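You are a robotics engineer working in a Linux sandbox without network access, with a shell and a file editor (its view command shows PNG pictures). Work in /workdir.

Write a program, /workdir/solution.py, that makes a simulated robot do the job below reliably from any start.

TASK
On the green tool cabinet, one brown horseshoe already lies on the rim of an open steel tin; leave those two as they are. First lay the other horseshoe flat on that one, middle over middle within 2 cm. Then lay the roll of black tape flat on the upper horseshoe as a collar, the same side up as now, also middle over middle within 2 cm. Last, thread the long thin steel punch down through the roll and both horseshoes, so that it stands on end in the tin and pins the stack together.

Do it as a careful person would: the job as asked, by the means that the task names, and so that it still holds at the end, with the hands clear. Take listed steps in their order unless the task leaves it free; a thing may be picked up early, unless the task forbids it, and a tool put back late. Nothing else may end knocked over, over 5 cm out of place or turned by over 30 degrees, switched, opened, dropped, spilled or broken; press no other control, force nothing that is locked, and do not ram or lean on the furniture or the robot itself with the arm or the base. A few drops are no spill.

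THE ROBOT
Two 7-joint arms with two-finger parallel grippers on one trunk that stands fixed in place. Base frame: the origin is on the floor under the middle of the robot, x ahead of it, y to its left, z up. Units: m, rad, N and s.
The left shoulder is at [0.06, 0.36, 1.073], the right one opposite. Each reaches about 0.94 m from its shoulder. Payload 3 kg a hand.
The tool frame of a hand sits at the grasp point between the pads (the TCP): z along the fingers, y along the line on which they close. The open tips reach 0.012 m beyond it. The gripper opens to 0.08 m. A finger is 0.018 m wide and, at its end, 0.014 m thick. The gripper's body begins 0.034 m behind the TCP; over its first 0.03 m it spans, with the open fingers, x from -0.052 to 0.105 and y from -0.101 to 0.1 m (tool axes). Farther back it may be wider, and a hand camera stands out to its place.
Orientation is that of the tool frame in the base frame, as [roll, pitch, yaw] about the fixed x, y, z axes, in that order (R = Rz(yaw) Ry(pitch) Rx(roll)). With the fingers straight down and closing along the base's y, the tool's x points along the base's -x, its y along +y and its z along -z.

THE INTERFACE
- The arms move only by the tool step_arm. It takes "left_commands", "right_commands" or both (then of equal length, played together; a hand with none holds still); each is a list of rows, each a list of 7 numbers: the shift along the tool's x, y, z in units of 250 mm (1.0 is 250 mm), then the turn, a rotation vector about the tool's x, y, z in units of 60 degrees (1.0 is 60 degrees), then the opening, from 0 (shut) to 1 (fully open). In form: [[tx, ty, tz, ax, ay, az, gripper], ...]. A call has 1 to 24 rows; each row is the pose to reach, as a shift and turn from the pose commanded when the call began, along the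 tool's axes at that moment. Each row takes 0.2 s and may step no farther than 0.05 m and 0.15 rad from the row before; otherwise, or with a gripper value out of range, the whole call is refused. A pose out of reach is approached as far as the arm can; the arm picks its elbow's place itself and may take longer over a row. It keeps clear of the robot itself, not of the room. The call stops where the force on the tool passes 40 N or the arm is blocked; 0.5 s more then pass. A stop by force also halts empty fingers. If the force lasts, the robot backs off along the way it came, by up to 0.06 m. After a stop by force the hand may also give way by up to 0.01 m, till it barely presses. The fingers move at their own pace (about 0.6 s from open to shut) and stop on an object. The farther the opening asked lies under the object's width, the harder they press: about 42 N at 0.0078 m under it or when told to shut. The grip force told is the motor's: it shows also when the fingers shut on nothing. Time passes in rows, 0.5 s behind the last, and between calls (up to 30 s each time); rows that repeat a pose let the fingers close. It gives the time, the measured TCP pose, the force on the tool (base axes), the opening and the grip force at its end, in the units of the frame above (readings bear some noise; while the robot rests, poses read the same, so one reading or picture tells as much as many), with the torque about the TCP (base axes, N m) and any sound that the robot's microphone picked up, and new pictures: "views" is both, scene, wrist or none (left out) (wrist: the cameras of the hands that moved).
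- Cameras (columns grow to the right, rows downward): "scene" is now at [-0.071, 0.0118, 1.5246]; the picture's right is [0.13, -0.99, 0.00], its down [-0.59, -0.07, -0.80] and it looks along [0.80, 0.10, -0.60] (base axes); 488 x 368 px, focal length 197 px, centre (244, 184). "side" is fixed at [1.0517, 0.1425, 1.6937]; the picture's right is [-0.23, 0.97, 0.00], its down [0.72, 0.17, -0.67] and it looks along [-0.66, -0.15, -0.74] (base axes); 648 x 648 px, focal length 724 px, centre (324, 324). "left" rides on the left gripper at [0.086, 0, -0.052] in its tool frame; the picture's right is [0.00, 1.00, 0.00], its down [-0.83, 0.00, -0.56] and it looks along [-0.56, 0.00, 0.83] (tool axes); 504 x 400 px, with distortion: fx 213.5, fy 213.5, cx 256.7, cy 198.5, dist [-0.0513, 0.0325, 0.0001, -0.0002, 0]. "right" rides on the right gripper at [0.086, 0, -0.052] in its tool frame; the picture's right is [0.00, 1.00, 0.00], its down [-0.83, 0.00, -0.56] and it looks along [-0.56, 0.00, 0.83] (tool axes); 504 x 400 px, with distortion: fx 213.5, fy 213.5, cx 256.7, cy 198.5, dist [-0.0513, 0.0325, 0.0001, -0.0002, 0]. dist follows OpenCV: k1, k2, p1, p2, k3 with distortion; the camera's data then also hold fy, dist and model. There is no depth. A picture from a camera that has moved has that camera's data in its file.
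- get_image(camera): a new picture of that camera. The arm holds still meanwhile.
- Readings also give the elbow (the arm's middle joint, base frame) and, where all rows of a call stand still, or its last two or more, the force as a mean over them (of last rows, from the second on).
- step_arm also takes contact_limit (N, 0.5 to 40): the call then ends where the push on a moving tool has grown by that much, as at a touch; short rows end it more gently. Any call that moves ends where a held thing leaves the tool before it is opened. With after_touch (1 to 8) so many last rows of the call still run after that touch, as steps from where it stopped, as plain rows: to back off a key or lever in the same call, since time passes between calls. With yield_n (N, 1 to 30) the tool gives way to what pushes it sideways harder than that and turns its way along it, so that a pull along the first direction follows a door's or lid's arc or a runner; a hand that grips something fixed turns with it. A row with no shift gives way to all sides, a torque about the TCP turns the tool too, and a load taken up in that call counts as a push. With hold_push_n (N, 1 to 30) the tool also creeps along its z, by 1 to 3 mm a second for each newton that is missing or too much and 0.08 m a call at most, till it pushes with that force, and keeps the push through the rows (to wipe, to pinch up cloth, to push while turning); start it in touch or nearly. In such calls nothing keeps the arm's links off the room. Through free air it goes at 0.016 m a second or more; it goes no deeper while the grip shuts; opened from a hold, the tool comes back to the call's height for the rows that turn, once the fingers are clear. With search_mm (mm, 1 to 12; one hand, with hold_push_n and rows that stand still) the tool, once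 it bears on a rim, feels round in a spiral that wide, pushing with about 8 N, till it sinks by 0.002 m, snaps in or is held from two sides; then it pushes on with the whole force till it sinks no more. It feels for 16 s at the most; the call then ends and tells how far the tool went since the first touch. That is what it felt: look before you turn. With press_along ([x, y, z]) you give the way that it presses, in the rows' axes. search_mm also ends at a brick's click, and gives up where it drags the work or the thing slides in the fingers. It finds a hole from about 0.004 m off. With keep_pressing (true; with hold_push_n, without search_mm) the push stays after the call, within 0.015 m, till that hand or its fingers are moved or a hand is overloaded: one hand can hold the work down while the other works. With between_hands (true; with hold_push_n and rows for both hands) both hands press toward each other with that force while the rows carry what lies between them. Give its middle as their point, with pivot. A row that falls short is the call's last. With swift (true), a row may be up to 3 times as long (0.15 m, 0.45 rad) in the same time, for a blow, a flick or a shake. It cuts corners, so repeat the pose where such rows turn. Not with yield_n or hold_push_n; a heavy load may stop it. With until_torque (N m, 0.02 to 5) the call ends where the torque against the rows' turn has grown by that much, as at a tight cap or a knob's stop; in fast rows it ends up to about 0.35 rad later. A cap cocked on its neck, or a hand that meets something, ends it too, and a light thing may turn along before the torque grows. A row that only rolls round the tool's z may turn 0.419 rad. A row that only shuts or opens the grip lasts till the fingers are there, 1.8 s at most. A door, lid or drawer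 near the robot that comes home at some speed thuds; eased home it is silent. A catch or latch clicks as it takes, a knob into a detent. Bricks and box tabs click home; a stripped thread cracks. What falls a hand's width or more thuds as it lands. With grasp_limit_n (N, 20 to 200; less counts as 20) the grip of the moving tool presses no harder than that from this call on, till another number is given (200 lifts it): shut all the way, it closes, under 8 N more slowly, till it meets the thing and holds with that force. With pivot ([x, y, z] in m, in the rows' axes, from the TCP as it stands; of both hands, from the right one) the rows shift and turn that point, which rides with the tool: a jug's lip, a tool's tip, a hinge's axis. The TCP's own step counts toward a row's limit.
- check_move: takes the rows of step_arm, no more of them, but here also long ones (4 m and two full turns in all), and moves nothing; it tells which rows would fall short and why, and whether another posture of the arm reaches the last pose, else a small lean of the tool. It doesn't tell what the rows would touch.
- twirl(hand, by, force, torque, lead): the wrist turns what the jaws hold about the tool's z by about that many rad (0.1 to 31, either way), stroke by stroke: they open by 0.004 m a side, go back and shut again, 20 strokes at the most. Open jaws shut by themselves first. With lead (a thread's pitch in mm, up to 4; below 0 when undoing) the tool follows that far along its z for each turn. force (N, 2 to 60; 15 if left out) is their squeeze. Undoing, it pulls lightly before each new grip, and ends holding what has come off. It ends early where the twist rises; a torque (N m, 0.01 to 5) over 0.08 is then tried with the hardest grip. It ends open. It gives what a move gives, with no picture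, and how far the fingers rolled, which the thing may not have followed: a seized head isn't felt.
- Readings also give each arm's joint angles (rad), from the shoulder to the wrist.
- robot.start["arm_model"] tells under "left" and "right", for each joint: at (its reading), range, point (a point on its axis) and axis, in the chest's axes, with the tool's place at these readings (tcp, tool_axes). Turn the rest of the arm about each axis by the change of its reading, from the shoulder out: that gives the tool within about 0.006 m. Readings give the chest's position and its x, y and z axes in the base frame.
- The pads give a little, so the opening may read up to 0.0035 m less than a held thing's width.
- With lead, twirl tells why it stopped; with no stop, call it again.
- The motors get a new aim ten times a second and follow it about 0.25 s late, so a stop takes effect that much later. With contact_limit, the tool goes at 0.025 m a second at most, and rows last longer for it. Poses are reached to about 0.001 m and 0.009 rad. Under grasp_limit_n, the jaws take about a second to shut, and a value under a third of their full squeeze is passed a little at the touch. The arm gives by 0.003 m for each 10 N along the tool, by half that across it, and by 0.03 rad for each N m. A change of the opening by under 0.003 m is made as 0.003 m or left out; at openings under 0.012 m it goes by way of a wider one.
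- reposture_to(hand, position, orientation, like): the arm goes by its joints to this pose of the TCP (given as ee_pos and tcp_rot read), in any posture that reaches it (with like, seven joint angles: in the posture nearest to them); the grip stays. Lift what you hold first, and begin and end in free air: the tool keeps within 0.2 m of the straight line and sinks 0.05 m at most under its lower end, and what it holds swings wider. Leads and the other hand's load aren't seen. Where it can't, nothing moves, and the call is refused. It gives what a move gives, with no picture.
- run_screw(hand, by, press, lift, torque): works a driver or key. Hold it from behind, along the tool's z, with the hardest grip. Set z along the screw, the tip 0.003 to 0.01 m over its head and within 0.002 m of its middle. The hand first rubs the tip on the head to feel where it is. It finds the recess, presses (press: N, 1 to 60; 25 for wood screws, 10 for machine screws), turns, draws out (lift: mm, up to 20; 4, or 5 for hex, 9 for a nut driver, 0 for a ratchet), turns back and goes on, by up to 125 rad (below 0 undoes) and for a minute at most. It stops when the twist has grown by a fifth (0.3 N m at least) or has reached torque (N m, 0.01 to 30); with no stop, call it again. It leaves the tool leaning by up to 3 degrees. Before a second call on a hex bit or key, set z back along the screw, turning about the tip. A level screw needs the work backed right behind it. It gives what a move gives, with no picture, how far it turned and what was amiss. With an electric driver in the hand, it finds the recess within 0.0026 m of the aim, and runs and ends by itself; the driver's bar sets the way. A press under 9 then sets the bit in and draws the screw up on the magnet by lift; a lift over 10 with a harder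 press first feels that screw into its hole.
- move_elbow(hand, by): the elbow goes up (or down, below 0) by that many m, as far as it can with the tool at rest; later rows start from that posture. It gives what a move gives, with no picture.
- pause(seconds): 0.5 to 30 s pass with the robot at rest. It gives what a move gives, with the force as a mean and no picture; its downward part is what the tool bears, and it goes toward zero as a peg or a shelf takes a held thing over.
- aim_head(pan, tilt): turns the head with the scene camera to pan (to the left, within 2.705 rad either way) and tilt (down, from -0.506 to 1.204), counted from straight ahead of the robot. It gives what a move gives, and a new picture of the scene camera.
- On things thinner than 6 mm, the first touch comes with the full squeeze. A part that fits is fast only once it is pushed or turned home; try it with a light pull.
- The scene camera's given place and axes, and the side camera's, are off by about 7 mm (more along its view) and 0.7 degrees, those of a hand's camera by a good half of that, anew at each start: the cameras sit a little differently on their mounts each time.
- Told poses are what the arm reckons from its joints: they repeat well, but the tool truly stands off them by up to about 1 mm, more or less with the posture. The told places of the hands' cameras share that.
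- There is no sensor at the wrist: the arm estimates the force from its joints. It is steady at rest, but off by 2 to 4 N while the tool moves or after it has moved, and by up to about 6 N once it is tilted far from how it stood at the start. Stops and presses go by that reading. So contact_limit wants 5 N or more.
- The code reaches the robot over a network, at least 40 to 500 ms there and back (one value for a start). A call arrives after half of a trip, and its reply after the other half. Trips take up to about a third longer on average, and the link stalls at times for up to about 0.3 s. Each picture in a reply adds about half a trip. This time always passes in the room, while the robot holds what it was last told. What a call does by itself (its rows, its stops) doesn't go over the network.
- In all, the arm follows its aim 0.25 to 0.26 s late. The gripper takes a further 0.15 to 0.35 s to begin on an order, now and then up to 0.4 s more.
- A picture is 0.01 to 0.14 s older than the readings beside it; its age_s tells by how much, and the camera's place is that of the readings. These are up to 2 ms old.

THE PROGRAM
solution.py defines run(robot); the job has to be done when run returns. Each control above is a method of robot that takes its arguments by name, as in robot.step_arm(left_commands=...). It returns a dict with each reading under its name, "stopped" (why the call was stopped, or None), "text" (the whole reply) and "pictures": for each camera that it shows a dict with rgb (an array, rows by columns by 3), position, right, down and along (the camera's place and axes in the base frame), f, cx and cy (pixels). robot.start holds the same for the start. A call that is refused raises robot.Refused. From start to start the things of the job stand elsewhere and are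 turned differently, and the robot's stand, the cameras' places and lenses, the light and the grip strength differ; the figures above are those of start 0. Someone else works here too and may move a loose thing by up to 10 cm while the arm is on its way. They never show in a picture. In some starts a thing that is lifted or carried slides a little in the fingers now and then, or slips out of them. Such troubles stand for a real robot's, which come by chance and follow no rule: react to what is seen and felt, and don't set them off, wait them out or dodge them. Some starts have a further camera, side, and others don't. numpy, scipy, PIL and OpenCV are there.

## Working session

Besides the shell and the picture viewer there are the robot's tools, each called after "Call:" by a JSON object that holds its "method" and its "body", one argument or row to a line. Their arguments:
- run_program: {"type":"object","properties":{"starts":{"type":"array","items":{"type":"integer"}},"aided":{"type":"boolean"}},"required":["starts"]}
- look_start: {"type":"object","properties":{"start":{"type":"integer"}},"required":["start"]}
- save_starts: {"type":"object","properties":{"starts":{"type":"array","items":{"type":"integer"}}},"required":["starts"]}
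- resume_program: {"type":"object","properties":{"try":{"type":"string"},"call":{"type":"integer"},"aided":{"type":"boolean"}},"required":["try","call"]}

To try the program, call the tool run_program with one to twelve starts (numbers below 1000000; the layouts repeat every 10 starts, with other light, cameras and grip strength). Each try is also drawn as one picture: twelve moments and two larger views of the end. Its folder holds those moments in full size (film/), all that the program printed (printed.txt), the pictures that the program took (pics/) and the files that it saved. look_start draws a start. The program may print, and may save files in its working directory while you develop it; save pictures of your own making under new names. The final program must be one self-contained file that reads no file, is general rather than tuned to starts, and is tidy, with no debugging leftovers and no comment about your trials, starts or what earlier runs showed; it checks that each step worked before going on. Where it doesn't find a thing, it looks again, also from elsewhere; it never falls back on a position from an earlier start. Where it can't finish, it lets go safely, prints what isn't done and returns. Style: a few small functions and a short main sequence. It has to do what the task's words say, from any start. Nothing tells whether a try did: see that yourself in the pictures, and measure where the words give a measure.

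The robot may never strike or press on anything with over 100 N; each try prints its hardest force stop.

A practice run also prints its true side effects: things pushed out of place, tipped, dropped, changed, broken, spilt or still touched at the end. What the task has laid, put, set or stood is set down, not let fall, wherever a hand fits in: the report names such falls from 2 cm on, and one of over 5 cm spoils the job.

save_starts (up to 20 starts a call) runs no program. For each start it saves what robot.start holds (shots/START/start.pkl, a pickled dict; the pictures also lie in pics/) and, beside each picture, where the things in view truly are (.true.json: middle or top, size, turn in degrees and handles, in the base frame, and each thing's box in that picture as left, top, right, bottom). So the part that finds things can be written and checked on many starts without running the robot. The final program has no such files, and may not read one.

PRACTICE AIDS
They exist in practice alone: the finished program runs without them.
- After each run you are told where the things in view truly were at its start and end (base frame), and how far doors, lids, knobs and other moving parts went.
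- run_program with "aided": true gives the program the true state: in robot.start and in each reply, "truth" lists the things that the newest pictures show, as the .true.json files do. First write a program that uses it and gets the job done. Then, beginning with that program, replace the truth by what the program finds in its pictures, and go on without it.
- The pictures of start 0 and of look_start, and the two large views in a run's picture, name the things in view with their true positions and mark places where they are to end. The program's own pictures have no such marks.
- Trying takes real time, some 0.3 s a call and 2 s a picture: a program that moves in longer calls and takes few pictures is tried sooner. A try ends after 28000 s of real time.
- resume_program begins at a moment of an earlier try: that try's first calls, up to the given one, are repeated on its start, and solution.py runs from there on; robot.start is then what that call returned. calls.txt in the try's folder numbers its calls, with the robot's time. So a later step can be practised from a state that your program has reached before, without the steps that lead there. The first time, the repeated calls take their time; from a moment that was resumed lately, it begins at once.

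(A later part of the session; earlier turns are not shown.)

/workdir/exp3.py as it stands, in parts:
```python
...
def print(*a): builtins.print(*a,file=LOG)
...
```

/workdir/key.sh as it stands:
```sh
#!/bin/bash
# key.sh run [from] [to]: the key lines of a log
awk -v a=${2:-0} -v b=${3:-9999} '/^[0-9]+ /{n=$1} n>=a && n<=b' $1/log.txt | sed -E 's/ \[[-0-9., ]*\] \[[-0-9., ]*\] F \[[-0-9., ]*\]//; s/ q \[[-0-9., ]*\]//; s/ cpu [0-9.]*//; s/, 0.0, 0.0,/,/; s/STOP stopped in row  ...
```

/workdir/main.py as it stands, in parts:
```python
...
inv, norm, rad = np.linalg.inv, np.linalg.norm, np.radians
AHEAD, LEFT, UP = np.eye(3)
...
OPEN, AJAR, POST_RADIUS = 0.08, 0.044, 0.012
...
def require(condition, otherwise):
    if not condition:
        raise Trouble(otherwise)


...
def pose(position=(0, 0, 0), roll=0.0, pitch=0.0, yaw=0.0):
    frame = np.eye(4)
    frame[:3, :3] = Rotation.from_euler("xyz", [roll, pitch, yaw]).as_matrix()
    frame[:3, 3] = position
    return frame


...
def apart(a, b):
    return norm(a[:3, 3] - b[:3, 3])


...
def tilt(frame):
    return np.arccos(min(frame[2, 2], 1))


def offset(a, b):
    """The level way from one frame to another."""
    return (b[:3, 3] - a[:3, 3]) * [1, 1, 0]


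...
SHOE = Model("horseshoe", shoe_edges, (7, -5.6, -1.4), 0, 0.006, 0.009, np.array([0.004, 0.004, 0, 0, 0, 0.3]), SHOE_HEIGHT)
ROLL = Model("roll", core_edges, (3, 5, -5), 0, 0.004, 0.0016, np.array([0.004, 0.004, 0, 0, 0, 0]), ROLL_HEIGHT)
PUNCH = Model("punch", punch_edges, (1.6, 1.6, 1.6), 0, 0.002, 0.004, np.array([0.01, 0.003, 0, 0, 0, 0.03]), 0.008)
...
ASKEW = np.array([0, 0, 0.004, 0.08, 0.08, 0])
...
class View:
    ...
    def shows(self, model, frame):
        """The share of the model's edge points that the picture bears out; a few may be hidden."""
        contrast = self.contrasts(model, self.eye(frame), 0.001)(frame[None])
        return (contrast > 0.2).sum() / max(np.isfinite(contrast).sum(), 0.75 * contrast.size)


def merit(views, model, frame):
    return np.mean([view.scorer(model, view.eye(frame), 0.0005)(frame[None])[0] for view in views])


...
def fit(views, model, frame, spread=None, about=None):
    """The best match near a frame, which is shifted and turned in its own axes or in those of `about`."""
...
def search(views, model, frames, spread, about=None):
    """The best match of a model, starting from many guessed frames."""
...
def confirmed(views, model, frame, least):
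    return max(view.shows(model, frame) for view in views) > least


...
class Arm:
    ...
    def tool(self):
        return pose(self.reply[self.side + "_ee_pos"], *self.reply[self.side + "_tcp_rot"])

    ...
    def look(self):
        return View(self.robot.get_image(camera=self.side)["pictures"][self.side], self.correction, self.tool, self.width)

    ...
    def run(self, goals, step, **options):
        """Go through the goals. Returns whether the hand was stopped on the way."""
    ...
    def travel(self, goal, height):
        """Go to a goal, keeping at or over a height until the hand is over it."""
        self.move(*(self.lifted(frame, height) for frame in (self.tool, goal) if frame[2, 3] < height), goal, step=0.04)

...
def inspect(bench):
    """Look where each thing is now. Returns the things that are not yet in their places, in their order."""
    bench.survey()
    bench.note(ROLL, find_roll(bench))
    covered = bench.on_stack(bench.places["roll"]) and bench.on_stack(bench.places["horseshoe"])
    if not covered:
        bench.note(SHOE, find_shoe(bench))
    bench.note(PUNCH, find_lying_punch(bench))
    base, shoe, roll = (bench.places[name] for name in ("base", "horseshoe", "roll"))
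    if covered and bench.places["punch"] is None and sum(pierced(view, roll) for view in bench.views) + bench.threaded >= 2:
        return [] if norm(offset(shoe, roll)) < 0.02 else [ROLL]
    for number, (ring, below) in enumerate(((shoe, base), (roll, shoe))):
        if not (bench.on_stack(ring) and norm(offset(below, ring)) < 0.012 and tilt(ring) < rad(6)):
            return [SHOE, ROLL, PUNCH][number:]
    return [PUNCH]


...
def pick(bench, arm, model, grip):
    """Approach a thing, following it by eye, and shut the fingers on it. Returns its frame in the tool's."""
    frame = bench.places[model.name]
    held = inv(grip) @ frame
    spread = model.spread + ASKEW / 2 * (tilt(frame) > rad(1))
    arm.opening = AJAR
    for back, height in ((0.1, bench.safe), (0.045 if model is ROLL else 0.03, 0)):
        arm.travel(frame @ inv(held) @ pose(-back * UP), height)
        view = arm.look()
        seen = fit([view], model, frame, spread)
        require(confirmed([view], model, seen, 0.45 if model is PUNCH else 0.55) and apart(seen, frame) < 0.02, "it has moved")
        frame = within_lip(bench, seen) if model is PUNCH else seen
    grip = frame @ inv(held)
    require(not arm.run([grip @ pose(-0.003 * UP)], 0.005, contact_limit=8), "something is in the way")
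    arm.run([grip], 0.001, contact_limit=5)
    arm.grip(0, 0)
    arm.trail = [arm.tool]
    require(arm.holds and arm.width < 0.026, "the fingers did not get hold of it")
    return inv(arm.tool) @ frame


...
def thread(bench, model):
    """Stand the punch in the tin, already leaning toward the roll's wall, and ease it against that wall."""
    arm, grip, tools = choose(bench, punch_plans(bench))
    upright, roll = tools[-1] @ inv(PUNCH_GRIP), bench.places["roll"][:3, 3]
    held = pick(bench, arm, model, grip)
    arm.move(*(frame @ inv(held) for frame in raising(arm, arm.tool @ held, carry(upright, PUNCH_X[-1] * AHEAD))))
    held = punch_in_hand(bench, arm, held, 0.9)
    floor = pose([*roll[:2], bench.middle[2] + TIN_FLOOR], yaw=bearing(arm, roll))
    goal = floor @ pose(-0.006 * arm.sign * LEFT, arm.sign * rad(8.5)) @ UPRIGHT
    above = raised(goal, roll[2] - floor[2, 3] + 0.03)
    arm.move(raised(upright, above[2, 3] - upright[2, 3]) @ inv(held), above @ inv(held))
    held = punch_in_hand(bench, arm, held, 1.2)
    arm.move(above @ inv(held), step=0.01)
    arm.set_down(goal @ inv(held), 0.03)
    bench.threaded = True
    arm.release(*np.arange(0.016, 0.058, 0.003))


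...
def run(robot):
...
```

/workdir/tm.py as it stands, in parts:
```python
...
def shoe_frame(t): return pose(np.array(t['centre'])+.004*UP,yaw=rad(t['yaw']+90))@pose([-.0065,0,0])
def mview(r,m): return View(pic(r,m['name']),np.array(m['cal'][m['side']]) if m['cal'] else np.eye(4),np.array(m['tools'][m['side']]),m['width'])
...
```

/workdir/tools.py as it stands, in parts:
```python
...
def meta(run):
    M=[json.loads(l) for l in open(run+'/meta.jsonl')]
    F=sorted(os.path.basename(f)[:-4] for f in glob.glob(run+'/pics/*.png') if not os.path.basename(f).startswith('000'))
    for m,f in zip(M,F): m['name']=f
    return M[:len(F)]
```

```bash
cd /workdir && python - <<'E'
s=open('main.py').read()
old=s[s.index('    spread = model.spread + ASKEW / 2 * (tilt(frame) > rad(1))\n    arm.opening = AJAR'):s.index('    grip = frame @ inv(held)\n    require(not arm.run([grip @ pose(-0.003')]
new='''    lengthwise = model is not PUNCH  # from close by, the punch's tip is out of sight
    spread = (model.spread + ASKEW / 2 * (tilt(frame) > rad(1))) * [lengthwise, 1, 1, 1, 1, 1]
    arm.opening = AJAR
    for back, height in ((0.1, bench.safe), (0.045 if model is ROLL else 0.03, 0)):
        arm.travel(frame @ inv(held) @ pose(-back * UP), height)
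        view = arm.look()
        seen = fit([view], model, frame, spread)
        require(confirmed([view], model, seen, 0.55) and apart(seen, frame) < (0.02 if lengthwise else 0.008), "it has moved")
        frame = seen
'''
s=s.replace(old,new)
s=s.replace('''        return [] if norm(offset(shoe, roll)) < 0.02 else [ROLL]
''','''        require(norm(offset(shoe, roll)) < 0.02, "the roll has been pushed off the middle")
        return []
''')
s=s.replace("pose(-0.006 * arm.sign * LEFT, arm.sign * rad(8.5))","pose(-0.005 * arm.sign * LEFT, arm.sign * rad(9))")
open('main.py','w').write(s)
E
cat main.py debug.py > solution.py; python -c "import main"
```

```text
(no output)
```

Call:
{"method": "run_program", "body": {
  "starts": [35,36,37,38,39,40,41,42,43,44,45,46],
  "aided": true
}}

```text
start 35: the program ran to its end; ended at 203 s after 106 calls; force stops 0; side effects: none; picture: runs/010_start35/film.png
truly, at the start (base frame, m): horseshoe middle [0.705, -0.229, 0.964], turned -8.0 degrees; horseshoe middle [0.744, -0.012, 1.024], turned 172.0 degrees; duct tape middle [0.78, 0.151, 0.984], turned 28.0 degrees; hot punch middle [0.555, -0.02, 0.968], turned -90.0 degrees; offcut tin middle [0.745, -0.004, 0.99], turned 172.0 degrees; tape measure middle [0.819, -0.24, 0.993], turned -90.0 degrees; top tool cabinet drawer middle [0.581, -0.02, 0.872], slid to 0.0 (shut 0.0, open 0.375)
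truly, at the end (base frame, m): horseshoe middle [0.74, -0.009, 1.032], turned 132.0 degrees; horseshoe middle [0.744, -0.012, 1.024], turned 172.0 degrees; duct tape middle [0.751, 0.002, 1.06], turned 16.0 degrees; hot punch middle [0.773, -0.008, 1.057], turned 87.0 degrees; offcut tin middle [0.745, -0.004, 0.99], turned 172.0 degrees
truly, parts that move: top tool cabinet drawer slides from 0 (shut) to 375 (open) mm: 0 at the start, 0 to 0 on the way, 0 at the end; second tool cabinet drawer slides from 0 (shut) to 375 (open) mm: 0 at the start, 0 to 0 on the way, 0 at the end; third tool cabinet drawer slides from 0 (shut) to 375 (open) mm: 0 at the start, 0 to 0 on the way, 0 at the end; fourth tool cabinet drawer slides from 0 (shut) to 375 (open) mm: 0 at the start, 0 to 0 on the way, 0 at the end
Done: the horseshoes and the roll are stacked, and the punch stands in the tin.

start 36: the program ran to its end; ended at 200 s after 106 calls; force stops 0; side effects: none; picture: runs/010_start36/film.png
truly, at the start (base frame, m): horseshoe middle [0.621, -0.152, 0.964], turned 123.0 degrees; horseshoe middle [0.701, 0.151, 1.024], turned -80.0 degrees; duct tape middle [0.476, 0.326, 0.984], turned -32.0 degrees; hot punch middle [0.505, 0.08, 0.968], turned -90.0 degrees; offcut tin middle [0.693, 0.15, 0.99], turned -80.0 degrees; tape measure middle [0.769, -0.14, 0.993], turned -90.0 degrees; top tool cabinet drawer middle [0.531, 0.08, 0.872], slid to 0.0 (shut 0.0, open 0.375)
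truly, at the end (base frame, m): horseshoe middle [0.703, 0.148, 1.032], turned -112.0 degrees; horseshoe middle [0.701, 0.151, 1.024], turned -80.0 degrees; duct tape middle [0.696, 0.15, 1.06], turned -32.0 degrees; hot punch middle [0.716, 0.164, 1.058], turned -25.0 degrees; offcut tin middle [0.693, 0.15, 0.99], turned -80.0 degrees; tape measure middle [0.769, -0.14, 0.993], turned -90.0 degrees
truly, parts that move: top tool cabinet drawer slides from 0 (shut) to 375 (open) mm: 0 at the start, 0 to 0 on the way, 0 at the end; second tool cabinet drawer slides from 0 (shut) to 375 (open) mm: 0 at the start, 0 to 0 on the way, 0 at the end; third tool cabinet drawer slides from 0 (shut) to 375 (open) mm: 0 at the start, 0 to 0 on the way, 0 at the end; fourth tool cabinet drawer slides from 0 (shut) to 375 (open) mm: 0 at the start, 0 to 0 on the way, 0 at the end
Done: the horseshoes and the roll are stacked, and the punch stands in the tin.

start 37: the program ran to its end; ended at 235 s after 119 calls; force stops 0; side effects: none; picture: runs/010_start37/film.png
truly, at the start (base frame, m): horseshoe middle [0.62, -0.192, 0.964], turned 103.0 degrees; horseshoe middle [0.733, 0.092, 1.024], turned 141.0 degrees; duct tape middle [0.62, 0.345, 0.984], turned 77.0 degrees; hot punch middle [0.555, 0.08, 0.968], turned -90.0 degrees; offcut tin middle [0.738, 0.098, 0.99], turned 141.0 degrees; top tool cabinet drawer middle [0.581, 0.08, 0.872], slid to 0.0 (shut 0.0, open 0.375)
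truly, at the end (base frame, m): horseshoe middle [0.73, 0.094, 1.032], turned 132.0 degrees; horseshoe middle [0.733, 0.092, 1.024], turned 141.0 degrees; duct tape middle [0.737, 0.096, 1.06], turned 59.0 degrees; hot punch middle [0.756, 0.111, 1.057], turned -30.0 degrees; offcut tin middle [0.738, 0.098, 0.99], turned 141.0 degrees
truly, parts that move: top tool cabinet drawer slides from 0 (shut) to 375 (open) mm: 0 at the start, 0 to 0 on the way, 0 at the end; second tool cabinet drawer slides from 0 (shut) to 375 (open) mm: 0 at the start, 0 to 0 on the way, 0 at the end; third tool cabinet drawer slides from 0 (shut) to 375 (open) mm: 0 at the start, 0 to 0 on the way, 0 at the end; fourth tool cabinet drawer slides from 0 (shut) to 375 (open) mm: 0 at the start, 0 to 0 on the way, 0 at the end
Done: the horseshoes and the roll are stacked, and the punch stands in the tin.

start 38: the program ran to its end; ended at 191 s after 106 calls; force stops 0; side effects: none; picture: runs/010_start38/film.png
truly, at the start (base frame, m): horseshoe middle [0.645, -0.127, 0.964], turned 161.0 degrees; horseshoe middle [0.679, 0.018, 1.024], turned 149.0 degrees; duct tape middle [0.697, 0.218, 0.984], turned 17.0 degrees; hot punch middle [0.505, 0.03, 0.968], turned -90.0 degrees; offcut tin middle [0.683, 0.025, 0.99], turned 149.0 degrees; tape measure middle [0.769, -0.19, 0.993], turned -90.0 degrees
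truly, at the end (base frame, m): horseshoe middle [0.678, 0.017, 1.032], turned 137.0 degrees; horseshoe middle [0.679, 0.018, 1.024], turned 149.0 degrees; duct tape middle [0.682, 0.023, 1.06], turned 13.0 degrees; hot punch middle [0.702, 0.038, 1.057], turned -36.0 degrees; offcut tin middle [0.683, 0.025, 0.99], turned 149.0 degrees; tape measure middle [0.769, -0.19, 0.993], turned -90.0 degrees
truly, parts that move: top tool cabinet drawer slides from 0 (shut) to 375 (open) mm: 0 at the start, 0 to 0 on the way, 0 at the end; second tool cabinet drawer slides from 0 (shut) to 375 (open) mm: 0 at the start, 0 to 0 on the way, 0 at the end; third tool cabinet drawer slides from 0 (shut) to 375 (open) mm: 0 at the start, 0 to 0 on the way, 0 at the end; fourth tool cabinet drawer slides from 0 (shut) to 375 (open) mm: 0 at the start, 0 to 0 on the way, 0 at the end
Done: the horseshoes and the roll are stacked, and the punch stands in the tin.

start 39: the program ran to its end; ended at 247 s after 112 calls; force stops 0; side effects: none; picture: runs/010_start39/film.png
truly, at the start (base frame, m): horseshoe middle [0.538, -0.154, 0.964], turned -46.0 degrees; horseshoe middle [0.668, 0.08, 1.024], turned -90.0 degrees; duct tape middle [0.759, 0.347, 0.984], turned 123.0 degrees; hot punch middle [0.505, 0.08, 0.968], turned -90.0 degrees; offcut tin middle [0.66, 0.08, 0.99], turned -90.0 degrees; tape measure middle [0.769, -0.14, 0.993], turned -90.0 degrees; top tool cabinet drawer middle [0.531, 0.08, 0.872], slid to 0.0 (shut 0.0, open 0.375)
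truly, at the end (base frame, m): horseshoe middle [0.667, 0.081, 1.032], turned -71.0 degrees; horseshoe middle [0.668, 0.08, 1.024], turned -90.0 degrees; duct tape middle [0.662, 0.082, 1.06], turned 132.0 degrees; hot punch middle [0.682, 0.095, 1.057], turned -35.0 degrees; offcut tin middle [0.66, 0.08, 0.99], turned -90.0 degrees; tape measure middle [0.769, -0.14, 0.993], turned -90.0 degrees; top tool cabinet drawer middle [0.531, 0.08, 0.872], slid to 0.0 (shut 0.0, open 0.375)
truly, parts that move: top tool cabinet drawer slides from 0 (shut) to 375 (open) mm: 0 at the start, 0 to 0 on the way, 0 at the end; second tool cabinet drawer slides from 0 (shut) to 375 (open) mm: 0 at the start, 0 to 0 on the way, 0 at the end; third tool cabinet drawer slides from 0 (shut) to 375 (open) mm: 0 at the start, 0 to 0 on the way, 0 at the end; fourth tool cabinet drawer slides from 0 (shut) to 375 (open) mm: 0 at the start, 0 to 0 on the way, 0 at the end
Done: the horseshoes and the roll are stacked, and the punch stands in the tin.

start 40: the program ran to its end; ended at 192 s after 106 calls; force stops 0; side effects: none; picture: runs/010_start40/film.png
truly, at the start (base frame, m): horseshoe middle [0.516, -0.129, 0.964], turned 40.0 degrees; horseshoe middle [0.686, -0.004, 1.024], turned 22.0 degrees; duct tape middle [0.658, 0.248, 0.984], turned -96.0 degrees; hot punch middle [0.555, 0.08, 0.968], turned -90.0 degrees; offcut tin middle [0.689, -0.011, 0.99], turned 22.0 degrees; top tool cabinet drawer middle [0.581, 0.08, 0.872], slid to 0.0 (shut 0.0, open 0.375); tape measure middle [0.819, -0.14, 0.993], turned -90.0 degrees
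truly, at the end (base frame, m): horseshoe middle [0.684, -0.005, 1.032], turned 25.0 degrees; horseshoe middle [0.686, -0.004, 1.024], turned 22.0 degrees; duct tape middle [0.688, -0.011, 1.06], turned -102.0 degrees; hot punch middle [0.709, 0.0, 1.057], turned -37.0 degrees; offcut tin middle [0.689, -0.011, 0.99], turned 22.0 degrees
truly, parts that move: top tool cabinet drawer slides from 0 (shut) to 375 (open) mm: 0 at the start, 0 to 0 on the way, 0 at the end; second tool cabinet drawer slides from 0 (shut) to 375 (open) mm: 0 at the start, 0 to 0 on the way, 0 at the end; third tool cabinet drawer slides from 0 (shut) to 375 (open) mm: 0 at the start, 0 to 0 on the way, 0 at the end; fourth tool cabinet drawer slides from 0 (shut) to 375 (open) mm: 0 at the start, 0 to 0 on the way, 0 at the end
Done: the horseshoes and the roll are stacked, and the punch stands in the tin.

start 41: the program ran to its end; ended at 206 s after 107 calls; force stops 0; side effects: none; picture: runs/010_start41/film.png
truly, at the start (base frame, m): horseshoe middle [0.644, -0.228, 0.964], turned -70.0 degrees; horseshoe middle [0.735, 0.019, 1.024], turned 114.0 degrees; duct tape middle [0.79, 0.171, 0.984], turned -71.0 degrees; hot punch middle [0.555, 0.03, 0.968], turned -90.0 degrees; offcut tin middle [0.742, 0.022, 0.99], turned 114.0 degrees; tape measure middle [0.819, -0.19, 0.993], turned -90.0 degrees
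truly, at the end (base frame, m): horseshoe middle [0.737, 0.017, 1.032], turned 103.0 degrees; horseshoe middle [0.735, 0.019, 1.024], turned 114.0 degrees; duct tape middle [0.743, 0.02, 1.06], turned -69.0 degrees; hot punch middle [0.764, 0.033, 1.057], turned -33.0 degrees; offcut tin middle [0.742, 0.022, 0.99], turned 114.0 degrees
truly, parts that move: top tool cabinet drawer slides from 0 (shut) to 375 (open) mm: 0 at the start, 0 to 0 on the way, 0 at the end; second tool cabinet drawer slides from 0 (shut) to 375 (open) mm: 0 at the start, 0 to 0 on the way, 0 at the end; third tool cabinet drawer slides from 0 (shut) to 375 (open) mm: 0 at the start, 0 to 0 on the way, 0 at the end; fourth tool cabinet drawer slides from 0 (shut) to 375 (open) mm: 0 at the start, 0 to 0 on the way, 0 at the end
Done: the horseshoes and the roll are stacked, and the punch stands in the tin.

start 42: the program ran to its end; ended at 312 s after 145 calls; force stops 0; side effects: none; picture: runs/010_start42/film.png
truly, at the start (base frame, m): horseshoe middle [0.479, -0.176, 0.964], turned 43.0 degrees; horseshoe middle [0.634, -0.043, 1.024], turned -96.0 degrees; duct tape middle [0.642, 0.285, 0.984], turned -124.0 degrees; hot punch middle [0.505, 0.08, 0.968], turned -90.0 degrees; offcut tin middle [0.626, -0.042, 0.99], turned -96.0 degrees; tape measure middle [0.769, -0.14, 0.993], turned -90.0 degrees; top tool cabinet drawer middle [0.531, 0.08, 0.872], slid to 0.0 (shut 0.0, open 0.375)
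truly, at the end (base frame, m): horseshoe middle [0.634, -0.046, 1.032], turned -122.0 degrees; horseshoe middle [0.634, -0.043, 1.024], turned -95.0 degrees; duct tape middle [0.63, -0.042, 1.06], turned -121.0 degrees; hot punch middle [0.653, -0.032, 1.058], turned -43.0 degrees; offcut tin middle [0.626, -0.042, 0.99], turned -95.0 degrees; tape measure middle [0.769, -0.14, 0.993], turned -90.0 degrees
truly, parts that move: top tool cabinet drawer slides from 0 (shut) to 375 (open) mm: 0 at the start, 0 to 0 on the way, 0 at the end; second tool cabinet drawer slides from 0 (shut) to 375 (open) mm: 0 at the start, 0 to 0 on the way, 0 at the end; third tool cabinet drawer slides from 0 (shut) to 375 (open) mm: 0 at the start, 0 to 0 on the way, 0 at the end; fourth tool cabinet drawer slides from 0 (shut) to 375 (open) mm: 0 at the start, 0 to 0 on the way, 0 at the end
Done: the horseshoes and the roll are stacked, and the punch stands in the tin.

start 43: the program ran to its end; ended at 248 s after 136 calls; force stops 0; side effects: none; picture: runs/010_start43/film.png
truly, at the start (base frame, m): horseshoe middle [0.709, -0.171, 0.964], turned -15.0 degrees; horseshoe middle [0.734, 0.016, 1.024], turned 70.0 degrees; duct tape middle [0.812, 0.204, 0.984], turned 168.0 degrees; hot punch middle [0.555, 0.03, 0.968], turned -90.0 degrees; offcut tin middle [0.741, 0.013, 0.99], turned 70.0 degrees
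truly, at the end (base frame, m): horseshoe middle [0.737, 0.013, 1.032], turned 78.0 degrees; horseshoe middle [0.734, 0.016, 1.024], turned 70.0 degrees; duct tape middle [0.745, 0.016, 1.06], turned 160.0 degrees; hot punch middle [0.765, 0.028, 1.057], turned -32.0 degrees; offcut tin middle [0.741, 0.013, 0.99], turned 70.0 degrees
truly, parts that move: top tool cabinet drawer slides from 0 (shut) to 375 (open) mm: 0 at the start, 0 to 0 on the way, 0 at the end; second tool cabinet drawer slides from 0 (shut) to 375 (open) mm: 0 at the start, 0 to 0 on the way, 0 at the end; third tool cabinet drawer slides from 0 (shut) to 375 (open) mm: 0 at the start, 0 to 0 on the way, 0 at the end; fourth tool cabinet drawer slides from 0 (shut) to 375 (open) mm: 0 at the start, 0 to 0 on the way, 0 at the end
Done: the horseshoes and the roll are stacked, and the punch stands in the tin.

start 44: the program ran to its end; ended at 329 s after 170 calls; force stops 0; side effects: none; picture: runs/010_start44/film.png
truly, at the start (base frame, m): horseshoe middle [0.467, -0.159, 0.964], turned 106.0 degrees; horseshoe middle [0.687, 0.044, 1.024], turned -86.0 degrees; duct tape middle [0.479, 0.335, 0.984], turned 49.0 degrees; hot punch middle [0.505, 0.08, 0.968], turned -90.0 degrees; offcut tin middle [0.679, 0.044, 0.99], turned -86.0 degrees; tape measure middle [0.769, -0.14, 0.993], turned -90.0 degrees; top tool cabinet drawer middle [0.531, 0.08, 0.872], slid to 0.0 (shut 0.0, open 0.375)
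truly, at the end (base frame, m): horseshoe middle [0.687, 0.041, 1.032], turned -113.0 degrees; horseshoe middle [0.687, 0.044, 1.024], turned -86.0 degrees; duct tape middle [0.681, 0.045, 1.06], turned 58.0 degrees; hot punch middle [0.704, 0.054, 1.057], turned -33.0 degrees; offcut tin middle [0.679, 0.044, 0.99], turned -86.0 degrees; tape measure middle [0.769, -0.14, 0.993], turned -90.0 degrees
truly, parts that move: top tool cabinet drawer slides from 0 (shut) to 375 (open) mm: 0 at the start, 0 to 0 on the way, 0 at the end; second tool cabinet drawer slides from 0 (shut) to 375 (open) mm: 0 at the start, 0 to 0 on the way, 0 at the end; third tool cabinet drawer slides from 0 (shut) to 375 (open) mm: 0 at the start, 0 to 0 on the way, 0 at the end; fourth tool cabinet drawer slides from 0 (shut) to 375 (open) mm: 0 at the start, 0 to 0 on the way, 0 at the end
Done: the horseshoes and the roll are stacked, and the punch stands in the tin.

start 45: the program ran to its end; ended at 262 s after 141 calls; force stops 0; side effects: none; picture: runs/010_start45/film.png
truly, at the start (base frame, m): horseshoe middle [0.705, -0.229, 0.964], turned -8.0 degrees; horseshoe middle [0.744, -0.012, 1.024], turned 172.0 degrees; duct tape middle [0.78, 0.151, 0.984], turned 28.0 degrees; hot punch middle [0.555, -0.02, 0.968], turned -90.0 degrees; offcut tin middle [0.745, -0.004, 0.99], turned 172.0 degrees; tape measure middle [0.819, -0.24, 0.993], turned -90.0 degrees
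truly, at the end (base frame, m): horseshoe middle [0.74, -0.008, 1.032], turned 132.0 degrees; horseshoe middle [0.744, -0.012, 1.024], turned 172.0 degrees; duct tape middle [0.745, -0.007, 1.06], turned 27.0 degrees; hot punch middle [0.765, -0.02, 1.057], turned 86.0 degrees; offcut tin middle [0.745, -0.004, 0.99], turned 172.0 degrees
truly, parts that move: top tool cabinet drawer slides from 0 (shut) to 375 (open) mm: 0 at the start, 0 to 0 on the way, 0 at the end; second tool cabinet drawer slides from 0 (shut) to 375 (open) mm: 0 at the start, 0 to 0 on the way, 0 at the end; third tool cabinet drawer slides from 0 (shut) to 375 (open) mm: 0 at the start, 0 to 0 on the way, 0 at the end; fourth tool cabinet drawer slides from 0 (shut) to 375 (open) mm: 0 at the start, 0 to 0 on the way, 0 at the end
Done: the horseshoes and the roll are stacked, and the punch stands in the tin.

start 46: the program ran to its end; ended at 198 s after 106 calls; force stops 0; side effects: none; picture: runs/010_start46/film.png
truly, at the start (base frame, m): horseshoe middle [0.621, -0.152, 0.964], turned 123.0 degrees; horseshoe middle [0.701, 0.151, 1.024], turned -80.0 degrees; duct tape middle [0.476, 0.326, 0.984], turned -32.0 degrees; hot punch middle [0.505, 0.08, 0.968], turned -90.0 degrees; offcut tin middle [0.693, 0.15, 0.99], turned -80.0 degrees; tape measure middle [0.769, -0.14, 0.993], turned -90.0 degrees; top tool cabinet drawer middle [0.531, 0.08, 0.872], slid to 0.0 (shut 0.0, open 0.375)
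truly, at the end (base frame, m): horseshoe middle [0.701, 0.147, 1.032], turned -111.0 degrees; horseshoe middle [0.701, 0.151, 1.024], turned -80.0 degrees; duct tape middle [0.701, 0.157, 1.06], turned -37.0 degrees; hot punch middle [0.72, 0.173, 1.058], turned -25.0 degrees; offcut tin middle [0.693, 0.15, 0.99], turned -80.0 degrees; tape measure middle [0.769, -0.14, 0.993], turned -90.0 degrees
truly, parts that move: top tool cabinet drawer slides from 0 (shut) to 375 (open) mm: 0 at the start, 0 to 0 on the way, 0 at the end; second tool cabinet drawer slides from 0 (shut) to 375 (open) mm: 0 at the start, 0 to 0 on the way, 0 at the end; third tool cabinet drawer slides from 0 (shut) to 375 (open) mm: 0 at the start, 0 to 0 on the way, 0 at the end; fourth tool cabinet drawer slides from 0 (shut) to 375 (open) mm: 0 at the start, 0 to 0 on the way, 0 at the end
Done: the horseshoes and the roll are stacked, and the punch stands in the tin.
```

```bash
cd /workdir; python summ.py '010*'; for s in 35 42 46; do echo == $s; grep -h "ring_in_hand \|T duct\|TROUBLE\|choose\|punch_in_hand \|T hot.*inhand" runs/010_start$s/log.txt | grep -v "move<\|look<\|inhand \[ *-\?[0-9]\{3\}" | sed -E 's/ +/ /g; s/ cpu.*//' | cut -c1-130 | awk '/T duct/{if(++c>11)next}1' | tail -n +5 | head -24; done
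```

```text
010_start35 Done: th rlr shoe 1/5 z1.032 roll 9 z1.060 punch 28 z1.057 lean 13 44:slid 69:drift
010_start36 Done: th lll shoe 2/4 z1.032 roll 1 z1.060 punch 27 z1.058 lean 12 44:slid
010_start37 Done: th llll shoe 3/4 z1.032 roll 3 z1.060 punch 22 z1.057 lean 12 62:it has moved@lay/pick
010_start38 Done: th rll shoe 2/1 z1.032 roll 1 z1.060 punch 23 z1.057 lean 12
010_start39 Done: th lll shoe 1/1 z1.032 roll 3 z1.060 punch 27 z1.057 lean 12 44:slid 106:there is no room for the f@thread/choose
010_start40 Done: th rll shoe 2/2 z1.032 roll 1 z1.060 punch 23 z1.057 lean 13 67:slid
010_start41 Done: th rll shoe 4/3 z1.032 roll 2 z1.060 punch 25 z1.057 lean 12 44:slid
010_start42 Done: th rrrll shoe 1/3 z1.032 roll 2 z1.060 punch 29 z1.058 lean 11 48:it is sliding out of the f@lay/ring_in_hand 63:it has moved@lay/pick 81:slid
010_start43 Done: th rllll shoe 4/4 z1.032 roll 5 z1.060 punch 28 z1.057 lean 13 44:slid 66:it slipped out of the fing@lay/move 79:it has moved@lay/pick 100:slid
010_start44 Done: th rrrlll shoe 1/3 z1.032 roll 1 z1.060 punch 27 z1.057 lean 13 47:it is sliding out of the f@lay/ring_in_hand 73:it is sliding out of the f@lay/ring_in_hand 95:slid 113:it has moved@lay/pick
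010_start45 Done: th rrllr shoe 2/6 z1.032 roll 3 z1.060 punch 26 z1.057 lean 14 44:slid 47:it is sliding out of the f@lay/ring_in_hand 66:slid 84:it has moved@lay/pick
010_start46 Done: th lll shoe 1/4 z1.032 roll 10 z1.060 punch 35 z1.058 lean 12 47:slid 69:drift 70:slid
== 35
 * choose ('left', [733.2, 169.2, 992.9, 180.0, 0.0, 68.8], [703.5, 21.1, 1068.9, 180.0, 0.0, 57.4])
 T duct tape [0.778, 0.151, 0.984] 28.0 0 inhand [-1.5 46.7 9.2]
 T duct tape [0.778, 0.151, 1.094] 27.0 0 inhand [-1.4 46.8 9.2]
 * ring_in_hand ([-0.6, 47.6, -15.7, -180.0, 0.0, -30.1], 'same')
 T duct tape [0.773, 0.132, 1.095] 16.0 0 inhand [-1.6 47.1 9.4]
 * ring_in_hand ([-0.6, 47.6, -15.7, -180.0, 0.0, -30.1], 'same')
 T duct tape [0.749, 0.002, 1.096] 16.0 0 inhand [-1.3 46.6 9.4]
 T duct tape [0.751, 0.002, 1.068] 16.0 0 inhand [-0.9 46.7 9. ]
 T duct tape [0.75, 0.002, 1.06] 16.0 0 inhand [-1.4 46.9 9.7]
 * choose ('right', [494.6, -18.1, 977.4, 180.0, -35.0, -0.0], [608.4, -63.3, 1143.9, -180.0, 55.0, -116.1])
 T hot punch [0.61, -0.019, 1.067] 136.0 18 inhand [43.8 -0.4 43.4]
 T hot punch [0.613, -0.056, 1.083] 91.0 1 inhand [42.9 -0.2 43.4]
 * punch_in_hand ([43.4, 0.6, 41.8, 180.0, -35.5, 0.2], '')
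 T hot punch [0.768, -0.005, 1.208] 90.0 9 inhand [43.1 -0.1 43. ]
 * punch_in_hand ([43.4, 0.6, 41.8, 180.0, -35.5, 0.2], 'KEPT')
 T hot punch [0.768, -0.005, 1.137] 90.0 9 inhand [43.4 -0.4 43.1]
 T hot punch [0.768, -0.005, 1.066] 90.0 9 inhand [43.5 -0. 43.3]
 T hot punch [0.768, -0.005, 1.058] 90.0 9 inhand [43.3 -0.2 43.5]
== 42
 * choose ('right', [510.1, -164.3, 973.6, 180.0, 0.0, 0.4], [665.9, -78.0, 1041.6, 180.0, 0.0, -136.8])
TROUBLE it has moved ['lay', 'pick']
 * choose ('right', [511.8, -163.5, 973.6, -180.0, 0.0, -179.6], [634.2, -94.1, 1041.6, 180.0, 0.0, 3.2])
 * ring_in_hand ([-4.0, -49.9, 5.3, -179.7, -1.7, 43.1], 'SLID from [-2.9, -51.7, 5.7, 179.8, 0.1, 38.3]')
 * ring_in_hand ([-4.0, -49.9, 5.3, -179.7, -1.7, 43.1], 'same')
 * choose ('left', [595.2, 288.3, 992.1, 180.0, 0.0, 84.3], [582.1, -41.2, 1068.1, 180.0, 0.0, 88.8])
 T duct tape [0.642, 0.283, 1.094] -125.0 0 inhand [ 0.6 47.3 9.2]
 * ring_in_hand ([0.2, 47.5, -15.8, -179.8, -0.0, 99.6], 'same')
 T duct tape [0.635, 0.098, 1.095] -121.0 0 inhand [ 1. 47.1 8.8]
 * ring_in_hand ([0.2, 47.5, -15.8, -179.8, -0.0, 99.6], 'same')
 T duct tape [0.63, -0.041, 1.095] -120.0 1 inhand [ 0.9 47.1 9.2]
 T duct tape [0.629, -0.041, 1.067] -121.0 0 inhand [ 0.7 46.9 8.9]
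 T duct tape [0.63, -0.042, 1.06] -121.0 0 inhand [ 0.3 47.8 9. ]
 * choose ('left', [446.2, 79.9, 976.6, 180.0, -35.0, -0.2], [560.0, 87.1, 1143.1, 180.0, 55.0, 115.9])
 T hot punch [0.563, 0.052, 1.068] -79.0 19 inhand [44.5 0.4 41. ]
 T hot punch [0.564, 0.082, 1.082] -37.0 1 inhand [44.9 0.7 41.3]
 * punch_in_hand ([49.9, -0.6, 45.1, 180.0, -34.7, -0.1], '')
 T hot punch [0.651, -0.034, 1.214] -43.0 8 inhand [46.2 0.8 41.8]
 * punch_in_hand ([49.9, -0.6, 45.1, 180.0, -34.7, -0.1], 'KEPT')
 T hot punch [0.648, -0.034, 1.213] -43.0 9 inhand [46.1 0.4 41.3]
 T hot punch [0.649, -0.034, 1.142] -43.0 9 inhand [45.5 0.1 41.3]
 T hot punch [0.65, -0.035, 1.071] -43.0 9 inhand [45.7 0.4 41.8]
 T hot punch [0.65, -0.034, 1.058] -43.0 9 inhand [46.1 0.9 41.9]
== 46
 * choose ('left', [455.9, 279.7, 991.5, 180.0, 0.0, 157.0], [675.5, 110.2, 1067.5, 180.0, 0.0, 152.6])
 T duct tape [0.478, 0.324, 0.984] -36.0 0 inhand [-2.4 46.6 7.6]
 T duct tape [0.478, 0.325, 1.095] -36.0 0 inhand [-2.5 46.9 8.1]
 * ring_in_hand ([-0.0, 48.1, -15.9, -179.9, 0.1, 60.4], 'same')
 T duct tape [0.588, 0.235, 1.094] -40.0 0 inhand [-2. 46.6 8.1]
 * ring_in_hand ([-3.8, 48.5, -15.3, 179.9, -0.2, 63.7], 'SLID from [-0.0, 48.1, -15.9, -179.9, 0.1, 60.4]')
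 T duct tape [0.702, 0.157, 1.096] -37.0 0 inhand [-2.3 46.7 8.3]
 T duct tape [0.702, 0.157, 1.068] -37.0 0 inhand [-2.5 46.1 7.8]
 T duct tape [0.701, 0.157, 1.06] -37.0 0 inhand [-1.6 46.9 8.3]
 * choose ('left', [445.9, 78.5, 976.0, 180.0, -35.0, 0.4], [559.7, 87.3, 1142.5, 180.0, 55.0, 115.9])
 T hot punch [0.562, 0.05, 1.067] -79.0 18 inhand [43.7 0.8 42.7]
 T hot punch [0.564, 0.078, 1.083] -38.0 1 inhand [43.2 0.1 42.9]
 * punch_in_hand ([42.4, -0.3, 41.2, -179.9, -35.6, 0.1], '')
 T hot punch [0.717, 0.17, 1.207] -26.0 8 inhand [42.5 0. 43.6]
 * punch_in_hand ([42.4, -0.3, 41.2, -179.9, -35.6, 0.1], 'KEPT')
 T hot punch [0.718, 0.169, 1.134] -26.0 9 inhand [42.7 0.4 43.7]
 T hot punch [0.717, 0.169, 1.064] -26.0 9 inhand [42.6 -0.3 43.1]
 T hot punch [0.717, 0.169, 1.058] -26.0 9 inhand [43.1 -0.5 43.4]
```

```bash
cd /workdir && ./key.sh runs/010_start39 84 112 | cut -c1-200 | head -40; for s in 42 44 45; do echo == $s; grep -h "ring_in_hand \|T horseshoe\|TROUBLE\|choose" runs/010_start$s/log.txt | grep -v "move<\|look<\|inhand \[ *-\?[0-9]\{3\}\|1.024\]" | sed -E 's/ +/ /g; s/ cpu.*//' | cut -c1-130 | head -16; done
```

```text
 * confirmed ('punch', 'yes', [504, 80, 968, 0, 0], [0.78], 0.562)
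85 l move<travel<pick<thread 180.4 w 0.0439 
 * confirmed ('punch', 'yes', [504, 80, 968, 0, 0], [0.7], 0.486)
87 l pick<thread 183.1 w 0.0439 
88 l pick<thread 184.6 w 0.0439 
89 l grip<pick<thread 186.5 w 0.0156 
90 l move<thread 192.2 w 0.0156 
 T hot punch [0.5, 0.08, 1.066] -79.0 16 inhand [43.5 -0.5 44.4]
91 l move<thread 195.0 w 0.0156 
 T hot punch [0.488, 0.115, 1.081] -38.0 2 inhand [43.4 -0.4 44.9]
92 r move<travel<watch<punch_in_hand<thread 197.0 w 0.08 
 * punch_in_hand ([47.3, -0.1, 45.8, -179.9, -36.4, -0.1], '')
94 l move<thread 202.2 w 0.0156 
 T hot punch [0.68, 0.092, 1.212] -33.0 9 inhand [43.9 -0.2 45. ]
95 r move<travel<watch<punch_in_hand<thread 204.4 w 0.08 
 * punch_in_hand ([47.3, -0.1, 45.8, -179.9, -36.4, -0.1], 'KEPT')
97 l move<thread 206.2 w 0.0156 
98 l set_down<thread 211.9 w 0.0156 
 T hot punch [0.679, 0.091, 1.14] -33.0 9 inhand [43.7 -1.1 45.2]
99 l set_down<thread 217.6 w 0.0156 
 T hot punch [0.679, 0.091, 1.069] -33.0 9 inhand [43.5 -0.5 44.9]
100 l set_down<thread 221.8 w 0.0156 STOP16 the force on the tool 
 T hot punch [0.679, 0.091, 1.058] -33.0 9 inhand [43.7 -0.9 45.3]
101 l grip<release<thread 225.7 w 0.0548 
 T hot punch [0.682, 0.095, 1.057] -35.0 12 
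102 l move<release<thread 227.4 w 0.0548 
 * confirmed ('punch', 'yes', [824, -139, 968, 0, -88], [0.64, 0.41], 0.267)
 * inspect (['punch'], {'base': [661, 80, 1028, 0, 1], 'horseshoe': [662, 81, 1036, 0, 2], 'roll': [662, 82, 1084, 0, -118], 'punch': [824, -139, 968,
TROUBLE there is no room for the fingers ['thread', 'choose', 'punch_plans']
107 l move<travel<park<recover<recover 239.9 w 0.0796 
108 r move<travel<park<recover<recover 241.8 w 0.08 
 * confirmed ('punch', 'NO', [826, -145, 968, 0, -88], [0.58, 0.44], 0.253)
 * inspect ([], {'base': [661, 80, 1028, 0, 1], 'horseshoe': [662, 81, 1036, 0, 2], 'roll': [662, 82, 1084, 0, 32], 'punch': None})
== 42
 T horseshoe [0.479, -0.176, 0.964] 43.0 0 
 * choose ('right', [487.5, -129.0, 973.6, 180.0, 0.0, -7.6], [665.9, -78.0, 1041.6, 180.0, 0.0, -136.8])
 T horseshoe [0.48, -0.174, 0.964] 44.0 0 inhand [-1.3 46.2 9.2]
 T horseshoe [0.48, -0.174, 1.052] 44.0 0 inhand [-1.8 45.8 9.1]
 * ring_in_hand ([3.4, 52.0, 5.1, -179.9, -0.1, -141.7], 'same')
 T horseshoe [0.533, -0.141, 1.046] -83.0 4 inhand [-0.1 45.9 15.2]
TROUBLE it is sliding out of the fingers ['lay', 'ring_in_hand']
 T horseshoe [0.508, -0.212, 0.97] 52.0 6 
 * choose ('right', [510.1, -164.3, 973.6, 180.0, 0.0, 0.4], [665.9, -78.0, 1041.6, 180.0, 0.0, -136.8])
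TROUBLE it has moved ['lay', 'pick']
 * choose ('right', [511.8, -163.5, 973.6, -180.0, 0.0, -179.6], [634.2, -94.1, 1041.6, 180.0, 0.0, 3.2])
 T horseshoe [0.51, -0.21, 0.97] 55.0 6 inhand [ 2.5 -45.7 3.8]
 T horseshoe [0.509, -0.21, 1.055] 55.0 1 inhand [ 2.6 -45.6 7. ]
 * ring_in_hand ([-4.0, -49.9, 5.3, -179.7, -1.7, 43.1], 'SLID from [-2.9, -51.7, 5.7, 179.8, 0.1, 38.3]')
 T horseshoe [0.562, -0.161, 1.054] -130.0 1 inhand [ 1.7 -46. 7.5]
 T horseshoe [0.558, -0.163, 1.053] -123.0 1 inhand [ 1.6 -45.9 7.9]
== 44
 T horseshoe [0.467, -0.159, 0.964] 106.0 0 
 * choose ('right', [479.2, -107.3, 974.2, 180.0, 0.0, 176.8], [650.5, 2.1, 1042.2, 180.0, 0.0, -33.5])
 T horseshoe [0.469, -0.157, 0.964] 108.0 0 inhand [ 6.6 -51.7 10.4]
 T horseshoe [0.472, -0.158, 1.048] 110.0 10 inhand [ 3.3 -52.3 13.5]
 * ring_in_hand ([1.6, -50.9, 5.6, 179.8, -0.1, -19.1], 'same')
 T horseshoe [0.581, -0.052, 1.046] -99.0 20 inhand [ 0.8 -53. 15.8]
TROUBLE it is sliding out of the fingers ['lay', 'ring_in_hand']
 T horseshoe [0.476, -0.158, 1.007] 111.0 21 inhand [ 0.6 -52.1 16.4]
 T horseshoe [0.475, -0.158, 0.988] 111.0 21 inhand [ 0.9 -52.3 16. ]
 T horseshoe [0.472, -0.158, 0.97] 111.0 6 inhand [ 3.6 -52.4 12.4]
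 T horseshoe [0.471, -0.158, 0.964] 111.0 0 inhand [ 4.4 -52.5 10.8]
 * choose ('right', [479.5, -103.5, 974.2, 180.0, 0.0, -178.3], [650.5, 2.1, 1042.2, 180.0, 0.0, -33.5])
 T horseshoe [0.472, -0.156, 0.964] 112.0 0 inhand [ 7.4 -51.4 11.2]
 T horseshoe [0.475, -0.156, 1.05] 114.0 3 inhand [ 4.2 -51.6 12.8]
 * ring_in_hand ([1.8, -50.5, 6.4, 179.7, -0.2, -19.3], 'same')
 T horseshoe [0.582, -0.053, 1.046] -99.0 13 inhand [ 1.4 -52.6 16.5]
== 45
 T horseshoe [0.705, -0.229, 0.964] -8.0 0 
 * choose ('right', [717.7, -185.2, 973.6, 180.0, 0.0, 163.4], [704.4, -41.4, 1041.6, 180.0, 0.0, -48.9])
 T horseshoe [0.708, -0.228, 0.964] -4.0 0 inhand [ -3.3 -45.4 10.3]
 T horseshoe [0.709, -0.229, 1.052] -4.0 0 inhand [ -4.1 -45.9 10. ]
 * ring_in_hand ([-6.0, -50.9, 6.2, -179.9, -0.3, 75.8], 'SLID from [-2.3, -53.4, 6.2, 179.9, 0.0, 79.0]')
 T horseshoe [0.717, -0.147, 1.047] 142.0 3 inhand [ -4.6 -46.3 15.7]
TROUBLE it is sliding out of the fingers ['lay', 'ring_in_hand']
 T horseshoe [0.723, -0.258, 0.964] 15.0 0 
 * choose ('right', [710.3, -213.5, 973.6, -180.0, 0.0, -164.5], [703.9, -41.0, 1041.6, 180.0, 0.0, -48.3])
 T horseshoe [0.723, -0.255, 0.965] 16.0 1 inhand [ -0. -45.2 8.9]
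 T horseshoe [0.723, -0.255, 1.052] 16.0 1 inhand [ -0.5 -45.8 9.2]
 * ring_in_hand ([-0.2, -50.9, 5.2, -179.6, -0.9, 89.1], 'SLID from [0.3, -53.9, 5.8, -179.9, -0.2, 90.0]')
 T horseshoe [0.731, -0.147, 1.052] 131.0 0 inhand [ -0.6 -46.7 9.4]
 * ring_in_hand ([-0.2, -50.9, 5.2, -179.6, -0.9, 89.1], 'same')
 T horseshoe [0.74, -0.009, 1.052] 132.0 0 inhand [ -0.1 -46. 9.2]
 T horseshoe [0.741, -0.008, 1.04] 132.0 0 inhand [ -0.2 -46.4 9.3]
```

```bash
cd /workdir && python - <<'E'
import glob,re
T=[];F=[]
for r in sorted(glob.glob('runs/009*')+glob.glob('runs/010*')):
    for l in open(r+'/log.txt'):
        m=re.search(r"confirmed \('punch', '(\w+)', \[(.*?)\], \[(.*?),(.*?)\], ([-0-9.]+)",l)
        if m:
            p=eval(m[2]); row=(float(m[5]),float(m[3]),float(m[4]),r[5:],p[:2])
            (T if p[0]<560 and abs(p[4])<4 and -30<p[1]<90 else F).append(row)
print(len(T),sorted(T)[:6]); print(len(F),sorted(F)[-6:])
E
grep -h "drift\|confirmed ('horseshoe'.*\], \[[0-9.]*\], " runs/010_start35/log.txt runs/010_start46/log.txt | grep -B1 "\* drift" | cut -c1-120; ./key.sh runs/010_start42 48 66 | cut -c1-170
```

```text
77 [(0.514, 0.85, 0.75, '010_start46', (505, 78)), (0.517, 0.85, 0.72, '010_start46', (505, 78)), (0.558, 0.85, 0.83, '010_start46', (506, 79)), (0.567, 0.84, 0.96, '010_start39', (504, 81)), (0.591, 0.87, 0.88, '010_start44', (506, 80)), (0.593, 0.95, 0.89, '010_start42', (507, 80))]
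21 [(0.183, 0.48, 0.43, '009_start23', (728, 239)), (0.208, 0.51, 0.4, '009_start28', (823, -202)), (0.219, 0.59, 0.46, '010_start37', (869, -117)), (0.253, 0.58, 0.44, '010_start39', (826, -145)), (0.257, 0.58, 0.38, '010_start36', (824, -137)), (0.267, 0.64, 0.41, '010_start39', (824, -139))]
   * confirmed ('horseshoe', 'yes', [742, -2, 1029, 0, -99], [1.0], 0.579) cpu 0.0
   * drift [-0.0, 0.0, 0.0] cpu 0.2
--
   * confirmed ('horseshoe', 'yes', [752, 2, 1037, 0, -138], [0.95], 0.479) cpu 0.0
   * drift [7.8, 6.9, 0.0] cpu 0.2
--
   * confirmed ('horseshoe', 'NO', [671, 153, 1028, 0, -172], [0.45], 0.149) cpu 0.0
   * drift [-0.0, 0.0, 0.0] cpu 0.3
--
   * confirmed ('horseshoe', 'yes', [704, 158, 1036, 0, -115], [0.89], 0.481) cpu 0.0
   * drift [6.5, 5.5, 0.0] cpu 0.3
TROUBLE it is sliding out of the fingers ['lay', 'ring_in_hand']
49 r move<put_back<recover<recover 101.8 w 0.0 STOP21 the held thing left th
 T horseshoe [0.508, -0.212, 0.97] 52.0 6 
50 r grip<release<recover<recover 103.6 w 0.0441 
51 r move<release<recover<recover 105.2 w 0.0441 
52 r move<travel<park<recover<recover 110.4 w 0.08 
 * confirmed ('horseshoe', 'yes', [514, -216, 968, 0, 142], [0.37, 1.0], 0.386)
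 * confirmed ('horseshoe', 'yes', [627, -43, 1028, 0, -6], [1.0, 1.0], 0.661)
 * confirmed ('punch', 'yes', [507, 80, 968, 0, 0], [0.95, 0.89], 0.593)
 * inspect (['horseshoe', 'roll', 'punch'], {'base': [628, -42, 1028, 0, -5], 'horseshoe': [514, -216, 968, 0, 142], 'roll': [643, 284, 1008, 0, 61], 
57 l move<travel<park<choose<lay 126.2 w 0.08 
 * choose ('right', [510.1, -164.3, 973.6, 180.0, 0.0, 0.4], [665.9, -78.0, 1041.6, 180.0, 0.0, -136.8])
59 r move<travel<pick<lay 132.8 w 0.0441 
60 r move<travel<pick<lay 133.8 w 0.0441 
 * confirmed ('horseshoe', 'yes', [511, -215, 968, 0, 140], [0.61], 0.288)
62 r move<travel<pick<lay 135.5 w 0.0441 
 * confirmed ('horseshoe', 'NO', [512, -216, 968, 0, 140], [0.51], 0.241)
TROUBLE it has moved ['lay', 'pick']
64 r grip<release<recover<recover 137.1 w 0.0441 
65 r move<release<recover<recover 138.7 w 0.0441 
66 r move<travel<park<recover<recover 144.3 w 0.08 
```

```bash
cd /workdir && cat > t24.py <<'E'
from tm import *
out=[]
for r in sorted(glob.glob('runs/009*')+glob.glob('runs/010*')):
    for m in meta(r):
        if 'pick<lay' not in m['tag']: continue
        v=mview(r,m); tool=np.array(m['tools'][m['side']])
        c=[(norm(np.array(t['centre'])-tool[:3,3]),i) for i,t in enumerate(m['truth']) if t['name'] in('horseshoe','duct tape') and t['centre'][2]<1.0]
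        if not c: continue
        t=m['truth'][min(c)[1]]
        model=SHOE if t['name']=='horseshoe' else ROLL
        F=shoe_frame(t) if model is SHOE else pose(np.array(t['centre'])+.024*UP)
        F[2,3]=.96+model.height
        a=fit([v],model,F); b=fit([v],model,a,model.spread+ASKEW)
        out.append((round(float(merit([v],model,b)/merit([v],model,a)),2),round(float(np.degrees(tilt(b))),1),round(float(b[2,3]-a[2,3])*1000,1),round(float(v.shows(model,a)),2),round(float(v.shows(model,b)),2),model.name,r[5:],m['n'],t['tilt']))
print(len(out))
for o in sorted(out)[-12:]: print(o)
print(sorted(o[3] for o in out)[:12])
E
python t24.py
```

```text
106
(1.12, 1.8, 0.7, 0.95, 0.96, 'horseshoe', '009_start23', 37, 0)
(1.14, 0.3, -2.4, 0.89, 0.99, 'roll', '009_start29', 60, 0)
(1.15, 0.8, -0.4, 0.88, 0.94, 'horseshoe', '009_start23', 61, 0)
(1.18, 0.3, -1.4, 0.97, 0.98, 'roll', '009_start34', 84, 0)
(1.18, 0.8, -1.0, 0.9, 0.98, 'roll', '010_start38', 62, 0)
(1.2, 1.7, -2.2, 0.74, 0.81, 'roll', '010_start43', 79, 0)
(1.32, 1.6, 0.7, 0.69, 0.8, 'roll', '009_start29', 62, 0)
(1.33, 0.2, -1.8, 0.87, 1.0, 'roll', '010_start43', 92, 0)
(1.48, 6.3, 4.1, 0.51, 0.75, 'horseshoe', '010_start42', 63, 6)
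(1.52, 6.0, 4.2, 0.7, 0.93, 'horseshoe', '010_start42', 76, 6)
(1.64, 5.1, 5.3, 0.78, 0.95, 'horseshoe', '010_start42', 74, 6)
(1.79, 5.6, 4.7, 0.61, 0.91, 'horseshoe', '010_start42', 61, 6)
[0.51, 0.61, 0.67, 0.69, 0.7, 0.72, 0.73, 0.74, 0.78, 0.78, 0.79, 0.79]
```

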